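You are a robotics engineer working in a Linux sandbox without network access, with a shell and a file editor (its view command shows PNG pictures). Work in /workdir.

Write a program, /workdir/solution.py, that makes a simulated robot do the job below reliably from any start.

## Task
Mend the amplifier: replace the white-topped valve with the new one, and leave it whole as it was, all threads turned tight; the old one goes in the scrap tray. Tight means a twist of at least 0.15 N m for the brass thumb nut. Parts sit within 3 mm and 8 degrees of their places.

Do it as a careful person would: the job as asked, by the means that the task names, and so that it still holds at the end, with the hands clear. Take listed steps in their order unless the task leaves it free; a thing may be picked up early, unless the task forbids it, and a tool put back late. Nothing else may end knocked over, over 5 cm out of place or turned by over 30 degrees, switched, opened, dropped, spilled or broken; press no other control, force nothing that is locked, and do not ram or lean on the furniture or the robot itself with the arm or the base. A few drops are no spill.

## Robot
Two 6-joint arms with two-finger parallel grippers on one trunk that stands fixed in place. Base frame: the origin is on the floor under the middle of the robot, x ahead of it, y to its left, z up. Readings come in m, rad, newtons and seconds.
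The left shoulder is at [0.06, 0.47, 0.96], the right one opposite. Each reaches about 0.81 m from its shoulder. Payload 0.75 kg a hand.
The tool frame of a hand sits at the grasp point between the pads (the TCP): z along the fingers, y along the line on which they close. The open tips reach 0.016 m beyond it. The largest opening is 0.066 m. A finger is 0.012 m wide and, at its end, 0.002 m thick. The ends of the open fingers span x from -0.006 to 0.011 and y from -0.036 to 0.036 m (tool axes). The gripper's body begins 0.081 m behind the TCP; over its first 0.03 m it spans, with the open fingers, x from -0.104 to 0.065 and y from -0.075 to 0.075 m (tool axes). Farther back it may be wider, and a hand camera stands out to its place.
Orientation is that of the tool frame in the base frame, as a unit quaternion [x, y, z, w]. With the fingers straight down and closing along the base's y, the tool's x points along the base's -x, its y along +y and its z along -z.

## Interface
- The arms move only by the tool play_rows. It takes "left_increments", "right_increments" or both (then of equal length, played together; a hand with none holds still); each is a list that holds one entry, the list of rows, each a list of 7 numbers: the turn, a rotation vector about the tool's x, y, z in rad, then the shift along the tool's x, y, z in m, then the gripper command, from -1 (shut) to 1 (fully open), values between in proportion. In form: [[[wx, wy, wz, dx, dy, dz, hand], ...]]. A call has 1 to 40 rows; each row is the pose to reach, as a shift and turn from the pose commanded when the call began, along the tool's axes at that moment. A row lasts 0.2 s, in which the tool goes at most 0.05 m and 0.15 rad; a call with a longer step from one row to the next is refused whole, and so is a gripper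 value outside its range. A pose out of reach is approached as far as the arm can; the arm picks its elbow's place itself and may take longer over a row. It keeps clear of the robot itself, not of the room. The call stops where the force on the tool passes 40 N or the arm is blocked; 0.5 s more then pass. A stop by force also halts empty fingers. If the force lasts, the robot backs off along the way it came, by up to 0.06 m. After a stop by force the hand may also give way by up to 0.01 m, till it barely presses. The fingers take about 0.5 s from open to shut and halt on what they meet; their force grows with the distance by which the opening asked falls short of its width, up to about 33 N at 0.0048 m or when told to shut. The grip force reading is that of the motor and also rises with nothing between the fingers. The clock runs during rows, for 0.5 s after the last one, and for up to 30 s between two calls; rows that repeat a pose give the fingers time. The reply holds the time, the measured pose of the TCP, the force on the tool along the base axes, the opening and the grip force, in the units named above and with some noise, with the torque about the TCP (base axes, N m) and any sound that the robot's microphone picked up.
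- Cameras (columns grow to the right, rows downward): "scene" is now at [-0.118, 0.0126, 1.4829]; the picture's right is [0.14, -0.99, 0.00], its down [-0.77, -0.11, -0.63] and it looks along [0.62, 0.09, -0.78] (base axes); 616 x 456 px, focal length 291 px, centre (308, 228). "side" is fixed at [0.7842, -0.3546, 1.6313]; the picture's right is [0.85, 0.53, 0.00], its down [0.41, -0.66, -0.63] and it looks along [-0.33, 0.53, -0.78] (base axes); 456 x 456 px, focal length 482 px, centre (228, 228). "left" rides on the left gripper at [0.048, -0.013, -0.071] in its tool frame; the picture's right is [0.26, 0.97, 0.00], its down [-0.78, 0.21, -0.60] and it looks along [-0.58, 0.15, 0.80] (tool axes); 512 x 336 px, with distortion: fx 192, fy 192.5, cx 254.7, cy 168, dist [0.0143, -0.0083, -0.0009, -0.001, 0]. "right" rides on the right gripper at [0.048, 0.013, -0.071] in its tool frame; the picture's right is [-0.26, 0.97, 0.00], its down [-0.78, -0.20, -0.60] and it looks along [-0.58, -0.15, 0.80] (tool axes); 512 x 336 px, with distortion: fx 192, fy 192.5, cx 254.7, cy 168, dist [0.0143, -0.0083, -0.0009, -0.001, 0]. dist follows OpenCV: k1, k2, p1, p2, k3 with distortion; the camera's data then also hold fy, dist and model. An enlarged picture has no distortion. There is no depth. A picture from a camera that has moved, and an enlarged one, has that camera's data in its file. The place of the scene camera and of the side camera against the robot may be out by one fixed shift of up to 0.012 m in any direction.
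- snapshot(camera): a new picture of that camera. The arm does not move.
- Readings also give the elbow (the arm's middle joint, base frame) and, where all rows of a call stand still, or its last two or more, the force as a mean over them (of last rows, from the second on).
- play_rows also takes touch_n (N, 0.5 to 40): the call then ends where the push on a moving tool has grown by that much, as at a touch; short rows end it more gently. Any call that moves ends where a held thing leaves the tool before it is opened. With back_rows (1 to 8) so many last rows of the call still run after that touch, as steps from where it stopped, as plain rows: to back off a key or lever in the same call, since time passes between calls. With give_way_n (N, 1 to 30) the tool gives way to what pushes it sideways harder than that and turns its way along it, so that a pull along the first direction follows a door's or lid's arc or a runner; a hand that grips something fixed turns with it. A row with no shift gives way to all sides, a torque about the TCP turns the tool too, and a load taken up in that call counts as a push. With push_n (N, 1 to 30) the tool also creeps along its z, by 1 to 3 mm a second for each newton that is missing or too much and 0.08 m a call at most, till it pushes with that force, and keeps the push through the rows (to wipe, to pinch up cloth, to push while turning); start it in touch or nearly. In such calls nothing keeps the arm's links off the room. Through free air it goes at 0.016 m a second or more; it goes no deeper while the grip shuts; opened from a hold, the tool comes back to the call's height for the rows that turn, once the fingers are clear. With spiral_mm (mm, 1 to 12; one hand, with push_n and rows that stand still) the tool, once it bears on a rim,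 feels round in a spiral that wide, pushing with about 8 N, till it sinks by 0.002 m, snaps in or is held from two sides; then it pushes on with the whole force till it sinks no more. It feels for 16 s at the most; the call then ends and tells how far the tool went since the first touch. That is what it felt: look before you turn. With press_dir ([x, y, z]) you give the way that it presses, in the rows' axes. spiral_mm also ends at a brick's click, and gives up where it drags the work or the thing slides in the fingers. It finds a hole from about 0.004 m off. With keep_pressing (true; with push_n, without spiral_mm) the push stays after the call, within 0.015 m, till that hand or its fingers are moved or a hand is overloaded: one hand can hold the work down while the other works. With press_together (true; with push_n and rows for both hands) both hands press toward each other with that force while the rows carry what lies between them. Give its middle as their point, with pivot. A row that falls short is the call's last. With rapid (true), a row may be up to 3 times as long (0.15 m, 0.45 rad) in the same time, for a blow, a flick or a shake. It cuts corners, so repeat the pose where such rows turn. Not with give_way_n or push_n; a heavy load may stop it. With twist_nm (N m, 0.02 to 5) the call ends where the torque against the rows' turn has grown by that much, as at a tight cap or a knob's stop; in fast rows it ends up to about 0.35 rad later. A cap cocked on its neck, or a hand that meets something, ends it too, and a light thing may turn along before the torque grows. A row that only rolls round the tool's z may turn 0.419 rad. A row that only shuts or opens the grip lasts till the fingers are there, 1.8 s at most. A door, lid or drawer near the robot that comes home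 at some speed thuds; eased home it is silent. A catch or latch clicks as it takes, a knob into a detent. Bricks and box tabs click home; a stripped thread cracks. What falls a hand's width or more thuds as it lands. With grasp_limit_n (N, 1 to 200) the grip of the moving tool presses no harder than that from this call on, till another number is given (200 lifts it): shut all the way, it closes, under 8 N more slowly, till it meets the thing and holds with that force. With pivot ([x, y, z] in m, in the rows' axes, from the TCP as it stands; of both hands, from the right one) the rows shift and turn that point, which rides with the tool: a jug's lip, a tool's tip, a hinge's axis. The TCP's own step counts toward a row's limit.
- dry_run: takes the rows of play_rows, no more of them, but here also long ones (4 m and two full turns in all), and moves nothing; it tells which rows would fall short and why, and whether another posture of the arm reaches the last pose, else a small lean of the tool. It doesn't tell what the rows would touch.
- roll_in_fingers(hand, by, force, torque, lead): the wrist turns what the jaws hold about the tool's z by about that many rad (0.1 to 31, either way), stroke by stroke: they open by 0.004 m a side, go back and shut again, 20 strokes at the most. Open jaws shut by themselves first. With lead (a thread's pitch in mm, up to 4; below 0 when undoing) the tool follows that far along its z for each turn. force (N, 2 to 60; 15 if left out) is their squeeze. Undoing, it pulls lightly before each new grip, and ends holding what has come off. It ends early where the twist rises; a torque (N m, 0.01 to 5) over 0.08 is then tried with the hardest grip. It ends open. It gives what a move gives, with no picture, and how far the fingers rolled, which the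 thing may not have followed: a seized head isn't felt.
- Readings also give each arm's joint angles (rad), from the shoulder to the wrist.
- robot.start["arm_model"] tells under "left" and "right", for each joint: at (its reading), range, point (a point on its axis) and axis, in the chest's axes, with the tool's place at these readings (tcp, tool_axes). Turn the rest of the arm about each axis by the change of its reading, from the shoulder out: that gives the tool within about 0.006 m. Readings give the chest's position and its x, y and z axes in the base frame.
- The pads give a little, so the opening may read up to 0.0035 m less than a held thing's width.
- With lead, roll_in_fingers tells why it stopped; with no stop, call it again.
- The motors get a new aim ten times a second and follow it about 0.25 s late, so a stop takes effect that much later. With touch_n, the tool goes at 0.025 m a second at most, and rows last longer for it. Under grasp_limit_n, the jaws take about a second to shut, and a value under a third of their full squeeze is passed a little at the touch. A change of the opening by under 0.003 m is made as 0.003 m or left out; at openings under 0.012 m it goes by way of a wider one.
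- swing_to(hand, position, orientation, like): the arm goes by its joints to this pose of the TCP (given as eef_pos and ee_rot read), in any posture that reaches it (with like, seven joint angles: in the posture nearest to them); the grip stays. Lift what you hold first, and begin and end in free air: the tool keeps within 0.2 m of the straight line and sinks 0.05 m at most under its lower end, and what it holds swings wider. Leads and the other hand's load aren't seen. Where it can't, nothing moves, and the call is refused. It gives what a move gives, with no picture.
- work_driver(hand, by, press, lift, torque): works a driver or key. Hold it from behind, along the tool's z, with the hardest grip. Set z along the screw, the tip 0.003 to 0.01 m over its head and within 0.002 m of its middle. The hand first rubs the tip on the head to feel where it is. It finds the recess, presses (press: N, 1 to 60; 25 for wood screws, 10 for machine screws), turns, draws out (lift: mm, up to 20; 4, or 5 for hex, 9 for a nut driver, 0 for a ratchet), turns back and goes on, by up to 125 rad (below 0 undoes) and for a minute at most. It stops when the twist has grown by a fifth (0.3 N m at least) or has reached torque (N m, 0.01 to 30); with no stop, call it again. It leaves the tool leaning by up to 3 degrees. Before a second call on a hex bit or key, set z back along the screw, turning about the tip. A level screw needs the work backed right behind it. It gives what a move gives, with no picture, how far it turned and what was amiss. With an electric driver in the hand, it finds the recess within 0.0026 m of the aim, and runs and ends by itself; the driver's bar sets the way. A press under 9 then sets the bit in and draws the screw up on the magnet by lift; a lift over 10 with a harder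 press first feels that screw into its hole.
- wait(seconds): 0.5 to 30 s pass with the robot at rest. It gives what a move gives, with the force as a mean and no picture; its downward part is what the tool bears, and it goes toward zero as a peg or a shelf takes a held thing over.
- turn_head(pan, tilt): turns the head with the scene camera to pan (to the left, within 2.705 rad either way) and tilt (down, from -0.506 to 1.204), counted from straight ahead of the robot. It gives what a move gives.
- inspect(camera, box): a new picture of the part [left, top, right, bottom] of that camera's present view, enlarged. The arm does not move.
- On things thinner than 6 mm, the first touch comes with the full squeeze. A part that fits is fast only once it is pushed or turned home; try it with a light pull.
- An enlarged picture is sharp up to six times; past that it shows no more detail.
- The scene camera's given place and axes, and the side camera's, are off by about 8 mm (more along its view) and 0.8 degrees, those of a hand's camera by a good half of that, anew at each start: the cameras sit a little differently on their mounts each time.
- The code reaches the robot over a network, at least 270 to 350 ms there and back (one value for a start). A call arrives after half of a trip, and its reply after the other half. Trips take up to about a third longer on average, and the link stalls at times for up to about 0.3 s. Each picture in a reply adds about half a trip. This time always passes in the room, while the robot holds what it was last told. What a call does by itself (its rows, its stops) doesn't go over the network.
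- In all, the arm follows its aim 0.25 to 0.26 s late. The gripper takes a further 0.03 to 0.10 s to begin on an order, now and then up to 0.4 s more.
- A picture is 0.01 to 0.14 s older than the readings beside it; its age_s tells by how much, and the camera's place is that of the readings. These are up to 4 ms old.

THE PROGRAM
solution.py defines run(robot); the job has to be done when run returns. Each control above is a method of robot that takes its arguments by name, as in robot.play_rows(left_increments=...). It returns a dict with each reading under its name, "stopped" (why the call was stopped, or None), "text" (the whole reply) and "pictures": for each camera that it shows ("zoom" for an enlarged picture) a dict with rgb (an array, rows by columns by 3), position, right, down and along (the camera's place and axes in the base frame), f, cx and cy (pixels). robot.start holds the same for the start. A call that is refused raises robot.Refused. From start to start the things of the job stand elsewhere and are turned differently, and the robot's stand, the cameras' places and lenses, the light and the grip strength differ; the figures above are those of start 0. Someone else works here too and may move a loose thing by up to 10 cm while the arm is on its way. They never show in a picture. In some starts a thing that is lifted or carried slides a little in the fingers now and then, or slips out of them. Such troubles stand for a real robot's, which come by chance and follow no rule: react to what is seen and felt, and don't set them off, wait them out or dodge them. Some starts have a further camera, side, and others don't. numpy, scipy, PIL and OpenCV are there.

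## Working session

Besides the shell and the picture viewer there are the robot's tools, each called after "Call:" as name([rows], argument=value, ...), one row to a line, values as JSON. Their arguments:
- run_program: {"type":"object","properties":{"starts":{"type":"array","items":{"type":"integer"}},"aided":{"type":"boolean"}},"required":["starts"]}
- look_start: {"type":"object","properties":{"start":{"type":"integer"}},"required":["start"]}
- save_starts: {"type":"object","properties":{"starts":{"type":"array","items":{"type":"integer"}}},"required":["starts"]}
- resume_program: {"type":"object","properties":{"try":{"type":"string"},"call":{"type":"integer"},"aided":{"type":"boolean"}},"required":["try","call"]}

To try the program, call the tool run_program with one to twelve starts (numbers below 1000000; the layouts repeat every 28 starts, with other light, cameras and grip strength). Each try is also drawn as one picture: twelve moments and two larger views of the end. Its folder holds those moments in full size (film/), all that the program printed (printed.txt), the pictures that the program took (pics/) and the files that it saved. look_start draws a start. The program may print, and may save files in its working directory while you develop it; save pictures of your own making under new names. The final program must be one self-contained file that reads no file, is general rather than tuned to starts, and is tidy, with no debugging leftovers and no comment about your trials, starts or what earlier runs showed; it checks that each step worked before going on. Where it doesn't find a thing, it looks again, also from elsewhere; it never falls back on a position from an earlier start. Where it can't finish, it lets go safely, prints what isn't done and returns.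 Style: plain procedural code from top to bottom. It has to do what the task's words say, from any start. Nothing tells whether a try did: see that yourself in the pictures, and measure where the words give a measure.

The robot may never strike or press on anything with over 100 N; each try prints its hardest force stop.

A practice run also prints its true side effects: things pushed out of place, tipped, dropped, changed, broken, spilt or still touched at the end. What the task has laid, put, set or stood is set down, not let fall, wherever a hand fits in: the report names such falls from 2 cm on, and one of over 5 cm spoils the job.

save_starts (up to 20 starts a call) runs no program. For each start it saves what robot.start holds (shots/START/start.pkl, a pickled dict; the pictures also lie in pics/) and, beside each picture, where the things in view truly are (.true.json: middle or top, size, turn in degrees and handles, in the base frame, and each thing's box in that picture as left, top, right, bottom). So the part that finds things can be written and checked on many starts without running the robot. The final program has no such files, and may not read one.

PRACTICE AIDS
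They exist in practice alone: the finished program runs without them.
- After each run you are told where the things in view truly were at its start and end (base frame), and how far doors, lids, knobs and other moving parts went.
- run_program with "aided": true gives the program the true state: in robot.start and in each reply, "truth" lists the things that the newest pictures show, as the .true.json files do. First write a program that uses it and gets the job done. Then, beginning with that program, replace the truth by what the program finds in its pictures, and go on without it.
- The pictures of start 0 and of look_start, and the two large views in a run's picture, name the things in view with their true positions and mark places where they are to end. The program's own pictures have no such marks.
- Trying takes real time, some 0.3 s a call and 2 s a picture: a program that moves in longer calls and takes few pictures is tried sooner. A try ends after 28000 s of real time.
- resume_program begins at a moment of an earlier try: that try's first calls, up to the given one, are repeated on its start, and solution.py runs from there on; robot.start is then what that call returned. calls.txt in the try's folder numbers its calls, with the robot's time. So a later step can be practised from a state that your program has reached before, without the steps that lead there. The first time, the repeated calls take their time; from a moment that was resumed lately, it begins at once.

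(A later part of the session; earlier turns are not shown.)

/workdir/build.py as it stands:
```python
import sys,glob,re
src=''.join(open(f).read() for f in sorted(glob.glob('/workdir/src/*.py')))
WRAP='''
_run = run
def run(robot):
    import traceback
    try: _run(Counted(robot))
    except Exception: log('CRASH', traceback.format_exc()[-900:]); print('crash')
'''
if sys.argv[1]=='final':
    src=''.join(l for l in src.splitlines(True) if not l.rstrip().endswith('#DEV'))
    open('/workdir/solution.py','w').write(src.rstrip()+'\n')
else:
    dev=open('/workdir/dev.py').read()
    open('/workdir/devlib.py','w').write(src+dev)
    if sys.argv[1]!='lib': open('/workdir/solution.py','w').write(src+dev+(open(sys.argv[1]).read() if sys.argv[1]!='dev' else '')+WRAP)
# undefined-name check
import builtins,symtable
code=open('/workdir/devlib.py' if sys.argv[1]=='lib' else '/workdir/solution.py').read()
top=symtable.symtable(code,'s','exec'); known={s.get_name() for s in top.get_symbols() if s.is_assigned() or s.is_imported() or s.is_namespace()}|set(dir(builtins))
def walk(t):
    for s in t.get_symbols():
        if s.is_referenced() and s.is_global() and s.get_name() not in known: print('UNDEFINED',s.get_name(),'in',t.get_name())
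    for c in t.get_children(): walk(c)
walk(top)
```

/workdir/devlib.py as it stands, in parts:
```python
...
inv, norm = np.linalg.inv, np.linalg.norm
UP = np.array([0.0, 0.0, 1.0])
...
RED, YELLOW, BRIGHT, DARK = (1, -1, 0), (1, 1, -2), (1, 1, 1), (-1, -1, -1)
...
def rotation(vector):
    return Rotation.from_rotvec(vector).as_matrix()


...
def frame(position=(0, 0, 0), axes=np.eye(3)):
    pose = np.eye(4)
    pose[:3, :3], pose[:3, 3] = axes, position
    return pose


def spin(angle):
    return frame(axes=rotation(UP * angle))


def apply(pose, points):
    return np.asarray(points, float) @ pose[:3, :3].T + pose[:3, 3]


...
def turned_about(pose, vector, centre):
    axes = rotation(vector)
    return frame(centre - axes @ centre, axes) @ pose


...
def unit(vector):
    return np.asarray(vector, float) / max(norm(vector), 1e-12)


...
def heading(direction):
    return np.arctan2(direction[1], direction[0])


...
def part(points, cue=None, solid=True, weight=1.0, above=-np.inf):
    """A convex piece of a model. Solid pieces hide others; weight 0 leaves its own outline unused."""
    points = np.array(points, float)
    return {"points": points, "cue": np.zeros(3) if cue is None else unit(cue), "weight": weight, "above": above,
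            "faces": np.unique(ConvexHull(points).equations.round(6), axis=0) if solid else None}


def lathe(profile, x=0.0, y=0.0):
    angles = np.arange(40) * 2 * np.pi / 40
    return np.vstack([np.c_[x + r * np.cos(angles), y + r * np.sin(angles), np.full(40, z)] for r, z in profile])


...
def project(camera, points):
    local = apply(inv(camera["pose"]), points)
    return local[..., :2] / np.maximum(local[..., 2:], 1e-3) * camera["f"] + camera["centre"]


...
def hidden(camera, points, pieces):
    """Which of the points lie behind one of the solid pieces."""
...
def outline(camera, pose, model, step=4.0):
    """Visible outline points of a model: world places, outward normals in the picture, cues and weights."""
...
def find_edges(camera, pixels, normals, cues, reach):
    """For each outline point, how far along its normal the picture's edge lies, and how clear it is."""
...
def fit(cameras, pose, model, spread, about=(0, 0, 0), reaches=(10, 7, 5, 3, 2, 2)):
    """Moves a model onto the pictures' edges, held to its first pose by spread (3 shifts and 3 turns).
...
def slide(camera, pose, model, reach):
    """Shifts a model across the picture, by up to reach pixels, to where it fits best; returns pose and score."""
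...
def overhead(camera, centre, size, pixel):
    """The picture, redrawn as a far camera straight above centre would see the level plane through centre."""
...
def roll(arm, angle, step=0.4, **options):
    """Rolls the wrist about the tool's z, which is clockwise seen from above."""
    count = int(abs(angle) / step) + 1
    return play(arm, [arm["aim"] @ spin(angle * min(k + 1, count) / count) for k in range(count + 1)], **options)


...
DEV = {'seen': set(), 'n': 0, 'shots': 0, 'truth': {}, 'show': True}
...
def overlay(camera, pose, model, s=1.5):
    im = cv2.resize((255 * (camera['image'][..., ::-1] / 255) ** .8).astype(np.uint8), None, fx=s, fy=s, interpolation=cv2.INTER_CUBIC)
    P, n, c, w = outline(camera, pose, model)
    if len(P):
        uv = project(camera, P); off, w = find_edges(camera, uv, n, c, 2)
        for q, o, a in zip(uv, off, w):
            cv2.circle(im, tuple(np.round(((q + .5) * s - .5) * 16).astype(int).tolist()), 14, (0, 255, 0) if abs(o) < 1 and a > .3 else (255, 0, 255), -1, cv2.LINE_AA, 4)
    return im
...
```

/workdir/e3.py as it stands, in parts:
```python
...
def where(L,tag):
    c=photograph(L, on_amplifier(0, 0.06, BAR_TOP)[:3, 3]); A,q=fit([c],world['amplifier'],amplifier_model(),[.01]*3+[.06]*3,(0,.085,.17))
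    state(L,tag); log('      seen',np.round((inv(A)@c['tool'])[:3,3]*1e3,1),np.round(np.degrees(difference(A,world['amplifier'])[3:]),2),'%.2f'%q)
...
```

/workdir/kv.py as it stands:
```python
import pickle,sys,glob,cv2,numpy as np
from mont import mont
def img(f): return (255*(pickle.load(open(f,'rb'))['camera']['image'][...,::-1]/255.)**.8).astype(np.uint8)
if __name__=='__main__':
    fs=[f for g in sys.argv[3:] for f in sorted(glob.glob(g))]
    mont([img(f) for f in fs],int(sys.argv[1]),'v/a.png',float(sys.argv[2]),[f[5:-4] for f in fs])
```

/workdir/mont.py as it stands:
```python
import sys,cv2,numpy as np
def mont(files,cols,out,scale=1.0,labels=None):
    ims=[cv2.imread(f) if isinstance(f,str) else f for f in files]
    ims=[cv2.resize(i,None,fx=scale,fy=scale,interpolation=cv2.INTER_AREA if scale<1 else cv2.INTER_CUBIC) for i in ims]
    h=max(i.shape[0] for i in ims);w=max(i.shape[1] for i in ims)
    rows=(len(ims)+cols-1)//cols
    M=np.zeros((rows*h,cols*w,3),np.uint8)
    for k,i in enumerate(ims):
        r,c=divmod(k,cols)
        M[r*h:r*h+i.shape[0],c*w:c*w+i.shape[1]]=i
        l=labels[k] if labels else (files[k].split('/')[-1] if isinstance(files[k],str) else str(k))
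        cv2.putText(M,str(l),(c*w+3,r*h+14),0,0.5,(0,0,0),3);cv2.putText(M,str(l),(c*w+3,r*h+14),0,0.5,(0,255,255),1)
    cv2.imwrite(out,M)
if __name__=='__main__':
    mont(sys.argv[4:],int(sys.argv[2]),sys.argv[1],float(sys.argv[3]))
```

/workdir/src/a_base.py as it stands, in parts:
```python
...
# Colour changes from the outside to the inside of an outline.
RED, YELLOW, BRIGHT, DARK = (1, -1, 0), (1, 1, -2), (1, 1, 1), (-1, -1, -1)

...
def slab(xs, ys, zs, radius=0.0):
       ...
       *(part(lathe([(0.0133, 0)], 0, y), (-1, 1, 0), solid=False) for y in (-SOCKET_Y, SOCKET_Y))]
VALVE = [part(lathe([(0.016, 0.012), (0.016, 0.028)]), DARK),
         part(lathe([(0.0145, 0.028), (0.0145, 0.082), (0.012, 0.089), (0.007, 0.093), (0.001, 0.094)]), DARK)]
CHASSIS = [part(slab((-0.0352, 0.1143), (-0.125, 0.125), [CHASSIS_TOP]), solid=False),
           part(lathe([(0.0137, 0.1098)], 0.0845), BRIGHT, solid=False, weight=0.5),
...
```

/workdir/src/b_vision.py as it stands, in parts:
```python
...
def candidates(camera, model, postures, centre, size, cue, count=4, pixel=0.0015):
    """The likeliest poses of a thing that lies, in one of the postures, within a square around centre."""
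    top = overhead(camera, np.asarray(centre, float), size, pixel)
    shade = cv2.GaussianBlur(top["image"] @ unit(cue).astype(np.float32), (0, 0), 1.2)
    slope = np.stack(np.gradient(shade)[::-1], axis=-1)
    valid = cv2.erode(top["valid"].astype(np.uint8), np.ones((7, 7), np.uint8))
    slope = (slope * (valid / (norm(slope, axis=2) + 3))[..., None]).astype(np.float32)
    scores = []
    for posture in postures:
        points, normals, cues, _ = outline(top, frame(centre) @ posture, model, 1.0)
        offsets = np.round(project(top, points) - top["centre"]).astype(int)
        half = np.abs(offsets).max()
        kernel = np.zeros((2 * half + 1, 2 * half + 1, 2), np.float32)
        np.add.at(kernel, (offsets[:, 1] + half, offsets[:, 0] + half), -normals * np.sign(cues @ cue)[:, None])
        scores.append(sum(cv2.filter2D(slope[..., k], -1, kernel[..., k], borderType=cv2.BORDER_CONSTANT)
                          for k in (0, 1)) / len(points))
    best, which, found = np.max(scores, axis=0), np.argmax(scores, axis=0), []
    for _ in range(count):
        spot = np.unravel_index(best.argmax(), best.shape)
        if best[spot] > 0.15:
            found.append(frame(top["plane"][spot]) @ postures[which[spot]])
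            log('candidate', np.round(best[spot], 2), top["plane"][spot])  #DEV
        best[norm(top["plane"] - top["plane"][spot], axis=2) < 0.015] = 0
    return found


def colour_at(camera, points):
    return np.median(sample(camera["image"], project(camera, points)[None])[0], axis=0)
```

View /workdir/v/a.png

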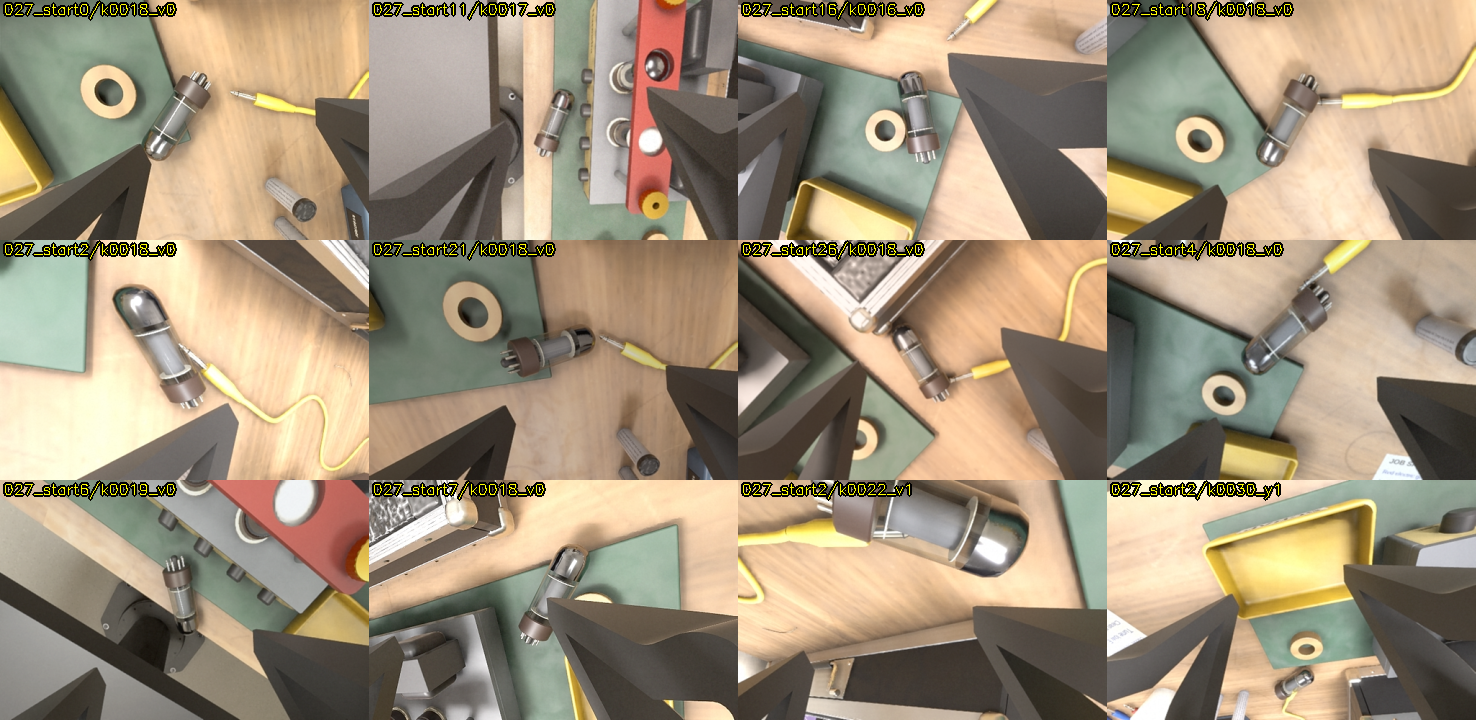

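```bash
cd /workdir && cat ba.py; python3 - <<'E'
import pickle,glob,cv2,numpy as np
from mont import mont
from kv import img
ims=[]
for f,(x,y) in (('runs/027_start0/k0018_v0.pkl',(250,160)),('runs/027_start2/k0018_v0.pkl',(225,150)),('runs/027_start21/k0018_v0.pkl',(250,155)),('runs/027_start16/k0016_v0.pkl',(250,160))):
    ims.append(cv2.resize(img(f)[y-95:y+95,x-95:x+95],None,fx=2,fy=2,interpolation=cv2.INTER_CUBIC))
mont(ims,4,'v/a.png',1,list('abcd'))
E
```

```text
from eng import *
def bundle(views,build,D,free,reaches=(10,6,4,3,2,2),sig=None,prior=None,verbose=True):
    """views: list of dict(cam,T,others,[arg],[group]); build(D,arg)->model. views with the same group share a pose increment (in world coordinates)"""
    D=dict(D); D0=dict(D)
    for reach in reaches:
        obs=[]
        for v in views:
            M=build(D,v.get('arg')); E=outline(v['cam'],v['T'],M,v.get('others',()))
            uv=project(v['cam'],apply(v['T'],E[:,:3])); off,w=find_edges(v['cam'],uv,E[:,3:5],E[:,5:8],reach)
            obs.append((E,uv+off[:,None]*E[:,3:5],w))
        args=list({v.get('arg') for v in views})
        def pts(M,E):
            k=E[:,9].astype(int);i=E[:,10].astype(int);j=E[:,11].astype(int);u=E[:,12:13]
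            st=np.r_[0,np.cumsum([len(p['P']) for p in M])];A=np.vstack([p['P'] for p in M])
            return A[st[k]+i]*(1-u)+A[st[k]+j]*u
        groups=sorted({v.get('group',i) for i,v in enumerate(views)},key=str); nf=len(free)
        for it in range(3):
            M0={a:build(D,a) for a in args}; Md={a:[build({**D,k:D[k]+1e-5},a) for k in free] for a in args}
            N=nf+6*len(groups); H=np.zeros((N,N)); b=np.zeros(N); allr=[]
            for vi,(v,(E,aim,w0)) in enumerate(zip(views,obs)):
                a=v.get('arg'); P=pts(M0[a],E); W=apply(v['T'],P); n=E[:,3:5]
                r=((aim-project(v['cam'],W))*n).sum(1); J6=jac(v['cam'],W,n,apply(v['T'],v.get('about',(0,0,0))))
                Jd=np.array([(J6[:,:3]*((pts(m,E)-P)@v['T'][:3,:3].T)).sum(1)/1e-5 for m in Md[a]]).T.reshape(len(P),nf)
                w=w0*E[:,8]/(1+(r/max(.5,reach*.5*.6**it))**2)**2
                g=groups.index(v.get('group',vi)); ix=np.r_[np.arange(nf),nf+6*g+np.arange(6)]; J=np.c_[Jd,J6]
                H[np.ix_(ix,ix)]+=J.T@(J*w[:,None]); b[ix]+=J.T@(w*r); v['q']=np.mean(w0*(abs(r)<1)); v['rms']=np.sqrt((w*r*r).sum()/w.sum())
            H[np.arange(nf),np.arange(nf)]+=1/.003**2
            for g,name in enumerate(groups):
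                v=[v for i,v in enumerate(views) if v.get('group',i)==name][0]; ix=nf+6*g+np.arange(6)
                s=np.array(v.get('sig',(.02,.02,.02,.1,.1,.1))); H[ix,ix]+=1/s**2
                if 'T0' in v:
                    ab=v.get('about',(0,0,0)); b[ix]+=np.r_[apply(v['T0'],ab)-apply(v['T'],ab),rvec(v['T0'][:3,:3]@v['T'][:3,:3].T)]/s**2
            x=np.linalg.solve(H,b)
            for k,d in zip(free,x): D[k]+=d
            for vi,v in enumerate(views):
                g=groups.index(v.get('group',vi)); v['T']=nudge(v['T'],x[nf+6*g:nf+6*g+6],apply(v['T'],v.get('about',(0,0,0))))
        if verbose: print(reach,'q %.3f rms %.3f'%(np.mean([v['q'] for v in views]),np.mean([v['rms'] for v in views])))
    print({k:round(float(v),5) for k,v in D.items()})
    return D
```

View /workdir/v/a.png

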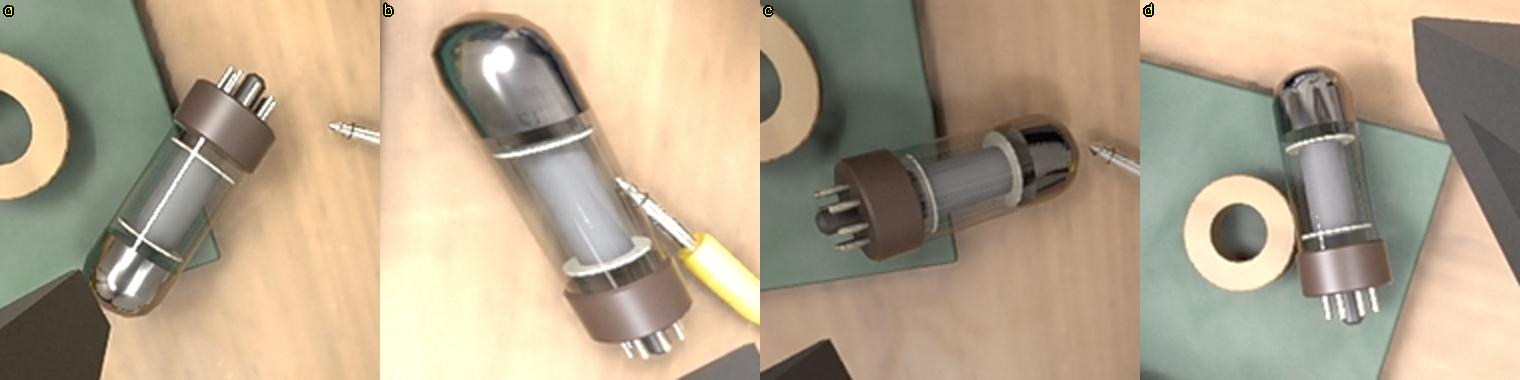

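```bash
cd /workdir && python3 build.py lib && cat > ba2.py <<'E'
from devlib import *
import devlib, glob
from mont import mont
DEV['show']=False
devlib.log=lambda *a:None
def load(f):
    k=pickle.load(open(f,'rb')); k['camera']['image']=k['camera']['image'].astype(np.float32); k['file']=f; return k
def sdist(camera,pts,targets):
    px=project(camera,pts); h=px[cv2.convexHull(px.astype(np.float32),returnPoints=False)[:,0]]
    s=np.roll(h,-1,0)-h; l=norm(s,axis=1); ok=l>1e-3; n=np.c_[s[ok,1],-s[ok,0]]/l[ok,None]
    return (targets@n.T-(h[ok]*n).sum(1)).max(1)
def bundle(views,build,D,free,about=(0,0,0),reaches=(4,3,2,2,2),sig=(.01,.01,.01,.2,.2,.2)):
    """views: dict(camera,pose,[arg])"""
    D=dict(D); nf=len(free)
    for reach in reaches:
        obs=[]
        for v in views:
            M=build(D,v.get('arg')); o=[]
            for i,p in enumerate(M):
                if not p['weight']: continue
                P,n,c,w=outline(v['camera'],v['pose'],[q if j==i else dict(q,weight=0) for j,q in enumerate(M)],3.0)
                if len(P)<2: continue
                uv=project(v['camera'],P); off,cl=find_edges(v['camera'],uv,n,c,reach); o.append((i,uv+off[:,None]*n,cl*w,cl))
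            obs.append(o)
        def res(v,o,M,pose): return np.concatenate([sdist(v['camera'],apply(pose,M[i]['points']),t) for i,t,_,_ in o])
        for it in range(3):
            args={v.get('arg') for v in views}
            M0={a:build(D,a) for a in args}; Md={a:[build({**D,k:D[k]+2e-5},a) for k in free] for a in args}
            N=nf+6*len(views); H=np.zeros((N,N)); b=np.zeros(N); stats={}
            for vi,(v,o) in enumerate(zip(views,obs)):
                a=v.get('arg'); r=res(v,o,M0[a],v['pose']); c=apply(v['pose'],about)
                mv=lambda x:frame(x[:3])@turned_about(v['pose'],x[3:],c)
                J=[(res(v,o,m,v['pose'])-r)/2e-5 for m in Md[a]]+[(res(v,o,M0[a],mv(e*s))-r)/s for e,s in zip(np.eye(6),[2e-5]*3+[1e-3]*3)]
                J=-np.array(J).T; w=np.concatenate([x[2] for x in o])/(1+(r/max(.5,reach*.5*.6**it))**2)**2
                ix=np.r_[np.arange(nf),nf+6*vi+np.arange(6)]; H[np.ix_(ix,ix)]+=J.T@(J*w[:,None]); b[ix]+=J.T@(w*r)
                H[ix[nf:],ix[nf:]]+=1/np.array(sig)**2
                hit=np.concatenate([x[3] for x in o])*(abs(r)<1); v['q']=hit.mean(); pi=np.concatenate([[x[0]]*len(x[1]) for x in o])
                for i in set(pi): stats.setdefault(int(i),[]).append(hit[pi==i].mean())
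            H[np.arange(nf),np.arange(nf)]+=1/.002**2
            x=np.linalg.solve(H,b)
            for k,d in zip(free,x): D[k]+=d
            for vi,v in enumerate(views):
                s=x[nf+6*vi:nf+6*vi+6]; v['pose']=frame(s[:3])@turned_about(v['pose'],s[3:],apply(v['pose'],about))
    print('q',np.round([v['q'] for v in views],2),'parts',{i:round(float(np.mean(s)),2) for i,s in sorted(stats.items())})
    print({k:round(float(v),5) for k,v in D.items()})
    return D
def crop(camera,pose,model,about,half,s=2):
    im=overlay(camera,pose,model,s); x,y=(project(camera,apply(pose,about))*s).astype(int); h=int(half*s)
    return cv2.copyMakeBorder(im,h,h,h,h,0)[max(y,0):max(y,0)+2*h,max(x,0):max(x,0)+2*h]
E
cat > t10.py <<'E'
from ba2 import *
BLUE=(0,-1,1)
def build(D,a=None):
    return [part(lathe([(.016,D['b0']),(.016,D['b1'])]),weight=2),
      part(lathe([(D['mr'],D['m0']-D['mt']),(D['mr'],D['m0']+D['mt'])]),BRIGHT),
      part(lathe([(D['mr'],D['m1']-D['mt']),(D['mr'],D['m1']+D['mt'])]),BRIGHT),
      part(lathe([(D['ar'],D['m0']),(D['ar'],D['m1'])]),weight=.5),
      part(lathe([(D['dr'],D['d0']),(D['dr'],.081),(D['r1'],.086),(D['r2'],.090),(D['r3'],.0925),(.003,D['top'])])),
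      part(lathe([(.002,D['s0']),(D['sr'],D['s0']+.003),(D['sr'],D['b0'])]),weight=.3)]
D=dict(b0=.012,b1=.027,mr=.0125,m0=.033,m1=.064,mt=.0004,ar=.009,dr=.0142,d0=.069,r1=.013,r2=.0105,r3=.007,top=.0938,sr=.004,s0=0.)
M=build(D)
lying=[spin(a)@frame((-.047,0,0),rotation((0,np.pi/2,0))) for a in np.radians(np.arange(0,360,8))]
views=[]
for f in sorted(glob.glob('runs/027_start*/k*_v0.pkl')):
    k=load(f); c=k['camera']; V=[t for t in k['truth'] if t['name']=='valve' and abs(t['centre'][2]-.882)>.003][0]
    B=[.0,.0]; best=(None,0)
    for p in lying:
        g=frame(V['centre'])@p; g,s=slide(c,g,M,24)
        if s>best[1]: best=(g,s)
    pose,q=fit([c],best[0],M,[.01]*3+[.2]*3,(0,0,.047))
    print(f[5:16],round(best[1],2),round(q,2),np.round((apply(pose,(0,0,.047))-V['centre'])*1e3),V['yaw'],V['tilt'],round(np.degrees(heading(pose[:3,2]))),round(np.degrees(np.arccos(pose[2,2]))))
    views.append(dict(camera=c,pose=pose,q=q))
D=bundle(views,build,D,[k for k in D if k!='b0'],(0,0,.047))
pickle.dump((D,views),open('valve_ba.pkl','wb'))
mont([crop(v['camera'],v['pose'],build(D),(0,0,.047),85,1.7) for v in views],5,'v/a.png',1,list(range(20)))
E
python3 t10.py
```

```text
027_start0/ 0.58 0.58 [-6.  4. -1.] -53.0 90 -143 88
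027_start11 0.68 0.65 [ 4. -0. -4.] -22.0 90 70 82
027_start16 0.64 0.65 [5. 4. 1.] 113.0 91 28 91
027_start18 0.63 0.6 [-0. -2.  5.] -61.0 80 -154 85
027_start2/ 0.61 0.66 [ 3.  5. -8.] 33.0 91 124 92
027_start21 0.43 0.5 [ 3.  1. -9.] -36.0 110 -176 81
027_start26 0.55 0.58 [-3. -4.  4.] 171.0 91 80 88
027_start4/ 0.57 0.51 [ 0.  6. -4.] 54.0 79 -25 87
027_start6/ 0.51 0.36 [-8.  2.  3.] 176.0 104 85 97
027_start7/ 0.76 0.75 [8. 0. 2.] -39.0 91 -39 93
q [0.86 0.82 0.9  0.88 0.8  0.53 0.67 0.52 0.36 0.84] parts {0: 0.79, 1: 0.79, 2: 0.73, 3: 0.63, 4: 0.7, 5: 0.65}
{'b0': 0.012, 'b1': 0.02743, 'mr': 0.0126, 'm0': 0.03342, 'm1': 0.06636, 'mt': 0.00061, 'ar': 0.00804, 'dr': 0.01458, 'd0': 0.07109, 'r1': 0.01402, 'r2': 0.01264, 'r3': 0.0101, 'top': 0.09563, 'sr': 0.00407, 's0': -0.00117}
```

View /workdir/v/a.png

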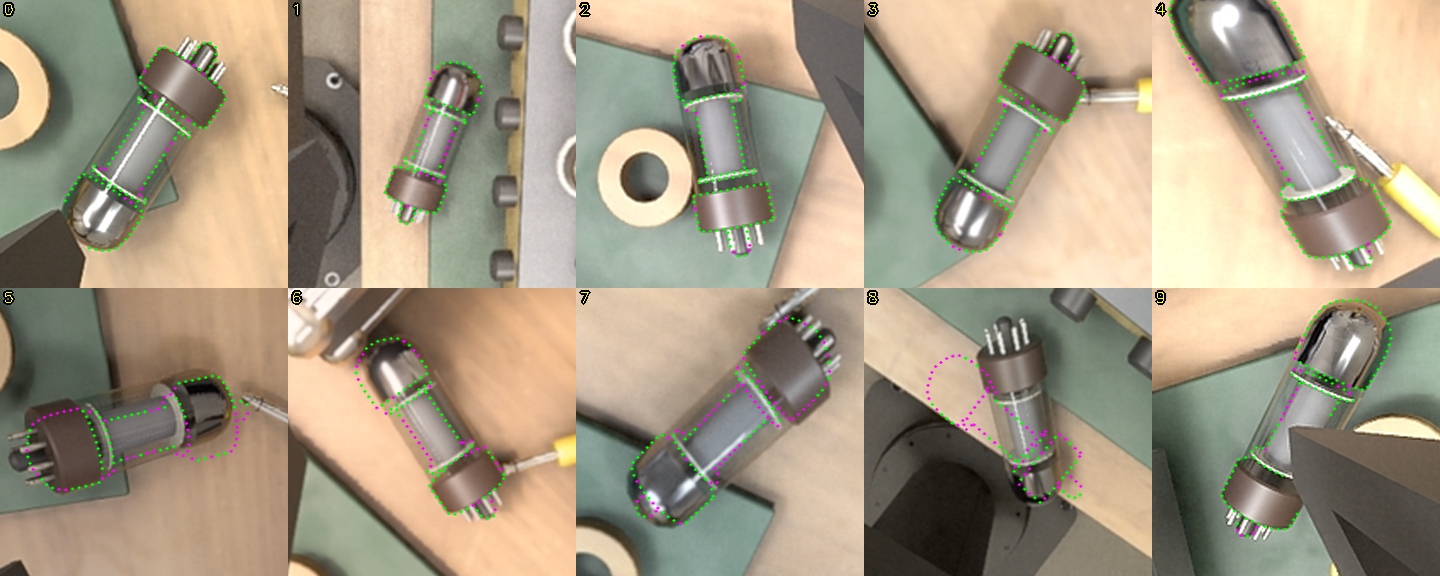

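```bash
cd /workdir && python3 - <<'E'
s=open('src/b_vision.py').read()
s=s.replace("-normals * np.sign(cues @ cue)[:, None])","np.where(cues @ cue < -0.1, 1, -1)[:, None] * normals)")
open('src/b_vision.py','w').write(s)
E
python3 build.py lib; cat > t11.py <<'E'
from ba2 import *
import time
BLUE=(0,-1,1)
def build(D,a=None):
    return [part(lathe([(D['br'],D['b0']),(D['br'],D['b1'])]),weight=2),
      part(lathe([(D['mr'],D['m0']-D['mt']),(D['mr'],D['m0']+D['mt'])]),BRIGHT),
      part(lathe([(D['mr'],D['m1']-D['mt']),(D['mr'],D['m1']+D['mt'])]),BRIGHT),
      part(lathe([(D['ar'],D['m0']),(D['ar'],D['m1'])]),weight=.3),
      part(lathe([(D['dr'],D['d0']),(D['dr'],.081),(D['r1'],.086),(D['r2'],.090),(D['r3'],.0925),(.003,D['top'])])),
      part(lathe([(.002,D['s0']),(D['sr'],D['s0']+.003),(D['sr'],D['b0'])]),weight=.3)]
D={'br':.016,'b0': 0.012, 'b1': 0.02743, 'mr': 0.0126, 'm0': 0.03342, 'm1': 0.06636, 'mt': 0.00061, 'ar': 0.00804, 'dr': 0.01458, 'd0': 0.07109, 'r1': 0.01402, 'r2': 0.01264, 'r3': 0.0101, 'top': 0.09563, 'sr': 0.00407, 's0': -0.00117}
M=build(D); mid=(0,0,.047)
lying=[spin(a)@frame((-.047,0,0),rotation((0,np.pi/2,0))) for a in np.radians(np.arange(0,360,8))]
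views=[]
def refine(c,g,reach=14):
    side=unit(np.cross(g[:3,2],UP)); m=apply(g,mid)
    return max((fit([c],slide(c,turned_about(g,side*t,m),M,reach)[0],M,[.01]*3+[.2]*3,mid) for t in (-.35,-.17,0,.17,.35)),key=lambda f:f[1])
if __name__=='__main__':
  for f in sorted(glob.glob('runs/027_start*/k*_v0.pkl')):
    k=load(f); c=k['camera']; V=[t for t in k['truth'] if t['name']=='valve' and abs(t['centre'][2]-.882)>.003][0]
    t0=time.time()
    cs=candidates(c,M,lying,np.r_[V['centre'][:2],.802],.3,BLUE,4)
    cs+= [turned_about(g,UP*np.pi,apply(g,mid)) for g in cs]
    fs=[refine(c,g) for g in cs]; pose,q=max(fs,key=lambda f:f[1])
    print(f[5:16],np.round([f[1] for f in fs],2),np.round((apply(pose,(0,0,.047))-V['centre'])*1e3),V['tilt'],round(np.degrees(heading(pose[:3,2]))),round(np.degrees(np.arccos(pose[2,2]))),'%.1fs'%(time.time()-t0),colour_at(c,apply(pose,[(0,0,.02)])),colour_at(c,apply(pose,[(0,0,.05)])))
    views.append(dict(camera=c,pose=pose,q=q))
  D=bundle(views,build,D,[k for k in D if k not in('b0','br')],(0,0,.047))
  pickle.dump((D,views),open('valve_ba.pkl','wb'))
  mont([crop(v['camera'],v['pose'],build(D),(0,0,.047),85,1.7) for v in views],5,'v/a.png',1,list(range(20)))
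E
python3 t11.py
```

```text
027_start0/ [0.67 0.28 0.48 0.26 0.86 0.29 0.49 0.26] [-5.  4. -4.] 90 -143 89 1.4s [128.8223 112.1924 102.1924] [153.6006 152.7568 147.625 ]
027_start11 [0.68 0.49 0.4  0.4  0.82 0.43 0.36 0.33] [ 3. -2. -7.] 90 70 87 1.5s [166.0508 144.9336 132.6211] [171.998  165.1543 163.4961]
027_start16 [0.89 0.27 0.3  0.4  0.62 0.32 0.32 0.36] [ 5.  5. -6.] 91 28 92 1.5s [146.3164 127.3555 123.8281] [168.3779 165.8496 170.9062]
027_start18 [0.87 0.28 0.22 0.25 0.63 0.32 0.23 0.25] [-1. -3. -5.] 80 -154 79 1.4s [111.9375  94.4375  86.875 ] [149.4746 149.4746 149.9492]
027_start2/ [0.8  0.45 0.35 0.47 0.46 0.37 0.32 0.32] [  5.   3. -14.] 91 124 91 1.6s [184.3672 168.6797 165.4609] [192.2969 192.9141 198.668 ]
027_start21 [0.92 0.29 0.54 0.33] [-4.  4. -6.] 110 6 111 0.9s [67.0938 50.7969 44.0938] [101.1865  97.2188  95.1865]
027_start26 [0.82 0.47 0.41 0.3  0.57 0.45 0.45 0.31] [-3. -6. -3.] 91 75 88 1.5s [142.75   113.75   101.5312] [171.3037 156.0312 149.7188]
027_start4/ [0.61 0.42 0.41 0.31 0.54 0.37 0.37 0.34] [ 2.  3. -7.] 79 154 76 1.4s [86.002  75.     72.2148] [123.8672 129.8125 138.6875]
027_start6/ [0.57 0.56] [ 2. -5.  2.] 104 52 66 0.6s [49.4375 46.     37.2188] [125.1826 126.1523 122.2139]
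027_start7/ [0.37 0.5  0.33 0.4  0.33 0.49 0.34 0.37] [116.  82.  -9.] 91 0 77 1.5s [85.9062 72.9062 60.1875] [254.8438 254.3506 236.3057]
q [0.84 0.82 0.91 0.9  0.76 0.94 0.73 0.81 0.55 0.51] parts {0: 0.82, 1: 0.79, 2: 0.84, 3: 0.65, 4: 0.78, 5: 0.78}
{'br': 0.016, 'b0': 0.012, 'b1': 0.02717, 'mr': 0.01258, 'm0': 0.03349, 'm1': 0.06641, 'mt': 0.00057, 'ar': 0.00812, 'dr': 0.0146, 'd0': 0.07123, 'r1': 0.01393, 'r2': 0.01235, 'r3': 0.0099, 'top': 0.09525, 'sr': 0.00381, 's0': -0.00122}
```

```bash
cd /workdir && python3 - <<'E'
s=open('src/a_base.py').read()
a=s.index('VALVE = ['); b=s.index('CHASSIS = [')
s=s[:a]+'''VALVE = [part(lathe([(0.0156, 0.0129), (0.0156, 0.0277)]), weight=2),
         *(part(lathe([(0.01226, z - 0.0005), (0.01226, z + 0.0005)]), BRIGHT) for z in (0.0338, 0.066)),
         part(lathe([(0.0079, 0.0338), (0.0079, 0.066)]), weight=0.3),
         part(lathe([(0.01424, 0.0706), (0.01424, 0.0802), (0.0136, 0.085), (0.012, 0.0889), (0.0097, 0.0914),
                     (0.003, 0.094)])),
         part(lathe([(0.002, 0), (0.0037, 0.003), (0.0037, 0.0129)]), weight=0.3)]
TRAY = [part(slab((-0.065, 0.065), (-0.0375, 0.0375), [0], 0.006), solid=False),
        part(slab((-0.062, 0.062), (-0.0345, 0.0345), [0], 0.003), solid=False, weight=0.5),
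        part(slab((-0.065, 0.065), (-0.0375, 0.0375), (-0.03, 0), 0.006), YELLOW) | {"faces": None}]
'''+s[b:]
s=s.replace("RED, YELLOW, BRIGHT, DARK = (1, -1, 0), (1, 1, -2), (1, 1, 1), (-1, -1, -1)","RED, YELLOW, BLUE, BRIGHT, DARK = (1, -1, 0), (1, 1, -2), (0, -1, 1), (1, 1, 1), (-1, -1, -1)")
open('src/a_base.py','w').write(s)
E
python3 build.py lib; cat > t12.py <<'E'
from ba2 import *
import time,sys
M=VALVE; mid=(0,0,.05)
lying=[spin(a)@frame((-.05,0,0),rotation((0,np.pi/2,0))) for a in np.radians(np.arange(0,360,8))]
def refine(c,g,reach=14):
    side=unit(np.cross(g[:3,2],UP)); m=apply(g,mid)
    return max((fit([c],slide(c,turned_about(g,side*t,m),M,reach)[0],M,[.01]*3+[.2]*3,mid) for t in (-.3,0,.3)),key=lambda f:f[1])
ims=[]
for f in sorted(glob.glob('runs/027_start*/k*_sur[012].pkl')):
    k=load(f); c=k['camera']; V=[t for t in k['truth'] if t['name']=='valve' and abs(t['centre'][2]-.882)>.003]
    if not V: print(f[9:],'-'); continue
    V=V[0]; t0=time.time()
    cen=k['amplifier'][:3,3]+(.04,-.18,.022)
    cs=candidates(c,M,lying,cen,.55,BLUE,6)
    rank=[i for i,g in enumerate(cs) if norm((apply(g,mid)-V['centre'])[:2])<.025]
    cs+= [turned_about(g,UP*np.pi,apply(g,mid)) for g in cs]
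    fs=[refine(c,g,8) for g in cs]; pose,q=max(fs,key=lambda f:f[1],default=(np.eye(4),0))
    px=project(c,np.array(V['centre']))
    print(f[9:],px.astype(int),'hid' if hidden(c,np.array([V['centre']]),c['screens'])[0] else '',rank,np.round(sorted([f[1] for f in fs])[::-1][:4],2),np.round((apply(pose,(0,0,.047))-V['centre'])*1e3),round(np.degrees(heading(pose[:3,2]))),round(np.degrees(np.arccos(pose[2,2]))))
E
python3 t12.py; python3 kv.py 3 0.9 'runs/027_start0/k*_sur?.pkl' 'runs/027_start6/k*_sur?.pkl'
```

```text
start0/k0011_sur0.pkl [153 202] hid [] [0.56 0.56 0.56 0.55] [-217.   23.    1.] 84 98
start0/k0013_sur1.pkl [269 180]  [0] [0.94 0.79 0.6  0.59] [-3.  1. -5.] -144 89
start0/k0015_sur2.pkl [230  90]  [0] [0.86 0.59 0.58 0.57] [-3.  6. -8.] -144 91
start11/k0011_sur0.pkl [219  94]  [1] [0.77 0.6  0.57 0.56] [-3.  3. -4.] 73 88
start11/k0013_sur1.pkl [383  50]  [] [0.68 0.67 0.61 0.61] [ 323. -352.   -4.] -24 117
start11/k0015_sur2.pkl [422 -98]  [] [0.58 0.5  0.5  0.48] [ 307. -354.   -8.] 152 108
start15/k0011_sur0.pkl [149 175] hid [] [0.57 0.55 0.54 0.53] [-43. 277. -23.] -90 111
start15/k0013_sur1.pkl [271 136]  [] [0.69 0.69 0.66 0.64] [214. -43.  -5.] 163 112
start15/k0015_sur2.pkl [247  42]  [] [0.61 0.58 0.57 0.57] [ 88. -18.  -7.] -87 78
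start16/k0009_sur0.pkl [ 97 219] hid [] [0.46 0.43 0.42 0.42] [-121.  115.  -24.] -89 72
start16/k0011_sur1.pkl [245 155]  [3] [0.79 0.73 0.66 0.61] [ 13.   2. -11.] 30 90
start16/k0013_sur2.pkl [177  55]  [0] [0.85 0.75 0.55 0.53] [ 6.  4. -3.] 28 95
start18/k0011_sur0.pkl [215 186]  [0] [0.81 0.74 0.46 0.45] [-4. -4.  1.] 27 100
start18/k0013_sur1.pkl [280 179]  [1] [0.83 0.64 0.55 0.54] [ 2. -3.  0.] -154 79
start18/k0015_sur2.pkl [277 128]  [0] [0.92 0.82 0.59 0.49] [ 0. -3.  1.] -154 78
start2/k0011_sur0.pkl [141 206] hid [] [0.51 0.45 0.45 0.44] [-265.   22.    7.] 90 83
start2/k0013_sur1.pkl [254 184]  [0] [0.79 0.65 0.6  0.57] [-5. -2.  1.] 129 84
start2/k0015_sur2.pkl [213  86]  [1] [0.72 0.69 0.63 0.63] [-3.  2.  0.] 130 82
start21/k0011_sur0.pkl [172 185] hid [] [0.52 0.49 0.44 0.41] [-139.   83.   -8.] -77 84
start21/k0013_sur1.pkl [272 173]  [] [0.57 0.53 0.52 0.52] [  82. -125.   -6.] 161 71
start21/k0015_sur2.pkl [253 107]  [1] [0.92 0.79 0.52 0.43] [-3.  2. -4.] 5 110
start22/k0011_sur0.pkl [181 181]  [] [0.88 0.7  0.67 0.64] [ 41. -22. -56.] 149 89
start22/k0013_sur1.pkl [288 157]  [0] [0.8  0.7  0.64 0.59] [ 30.   2. -29.] 3 75
start22/k0015_sur2.pkl [287  91]  [] [0.54 0.53 0.52 0.5 ] [-18. -78. -35.] 92 98
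start26/k0011_sur0.pkl [186 202] hid [] [0.51 0.5  0.5  0.49] [-240.  -54.    6.] -11 89
start26/k0013_sur1.pkl [294 186]  [5] [0.83 0.63 0.6  0.58] [-11.  -5.   2.] 75 105
start26/k0015_sur2.pkl [280 126]  [0, 3] [0.66 0.65 0.62 0.54] [ -6. -14.  10.] 72 81
start4/k0011_sur0.pkl [225 197]  [0] [0.84 0.76 0.65 0.62] [ 26.  -6. -15.] 153 68
start4/k0013_sur1.pkl [288 174]  [1] [0.7  0.68 0.59 0.56] [0. 3. 0.] -35 111
start4/k0015_sur2.pkl [291 126]  [1] [0.92 0.68 0.46 0.45] [-1.  2. -4.] 153 77
start6/k0013_sur0.pkl [261 108]  [5] [0.78 0.63 0.5  0.43] [-0.  2. -4.] -134 99
start6/k0015_sur1.pkl [159 129]  [] [0.54 0.48 0.46 0.43] [  50. -249.   -8.] -2 85
start6/k0017_sur2.pkl [ 331 -298]  [] [0.54 0.53 0.49 0.48] [ 316. -362.   -4.] -27 84
start7/k0011_sur0.pkl [148 209] hid [] [0.58 0.54 0.53 0.53] [-135.  198.    9.] -88 107
start7/k0013_sur1.pkl [300 153]  [] [0.72 0.7  0.68 0.67] [ 126. -188.   -3.] -21 67
start7/k0015_sur2.pkl [251  61]  [] [0.75 0.64 0.56 0.56] [ 135. -192.   -6.] 157 76
```

View /workdir/v/a.png

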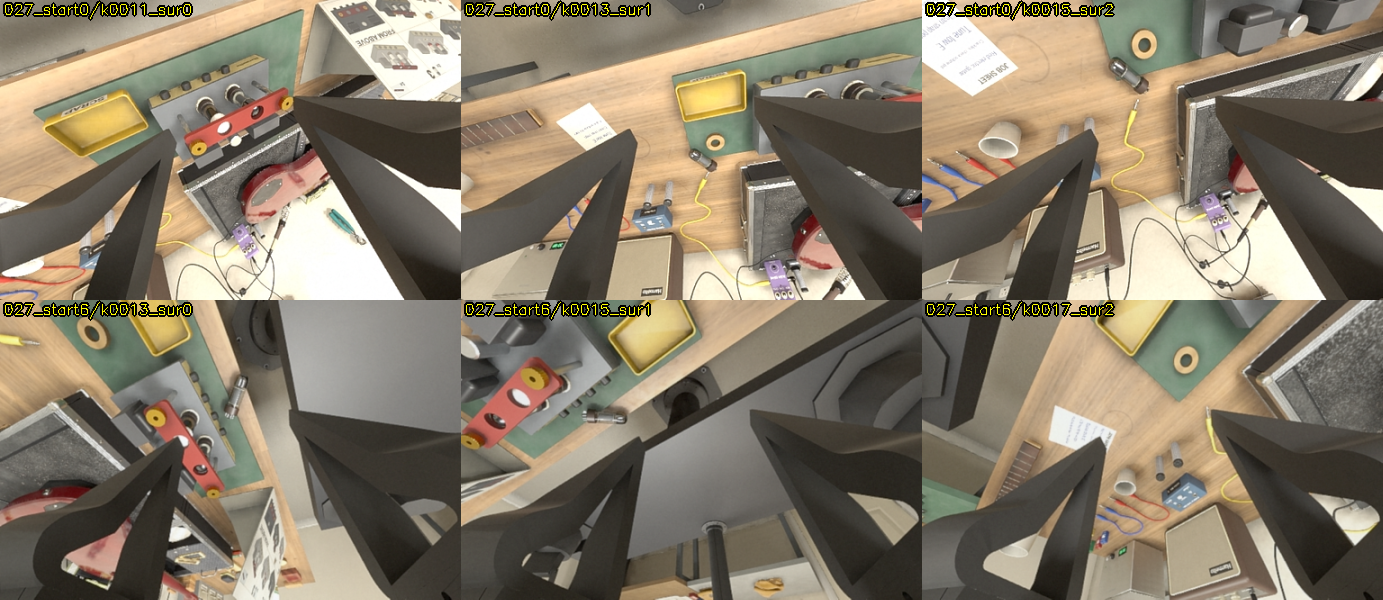

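```bash
cd /workdir && cat > t13.py <<'E'
from ba2 import *
ims=[]
for f in ['runs/027_start7/k0013_sur1.pkl','runs/027_start15/k0013_sur1.pkl','runs/027_start21/k0013_sur1.pkl','runs/027_start26/k0015_sur2.pkl','runs/027_start22/k0015_sur2.pkl']:
    k=load(f); c=k['camera']; V=[t for t in k['truth'] if t['name']=='valve' and abs(t['centre'][2]-.882)>.003][0]
    top=overhead(c,np.r_[V['centre'][:2],.802],.28,.001); im=top['image']
    blue=im@unit(BLUE)*4+160
    m=im.mean(2,keepdims=True); grey=255-norm(im-m,axis=2)/(m[...,0]+20)*700
    ims.append([im[...,::-1].astype(np.uint8)]+[np.repeat(x.clip(0,255).astype(np.uint8)[...,None],3,2) for x in (blue,grey)])
mont([i[k] for k in range(3) for i in ims],5,'v/a.png',.9,['']*15)
E
python3 t13.py
```

```text
(no output)
```

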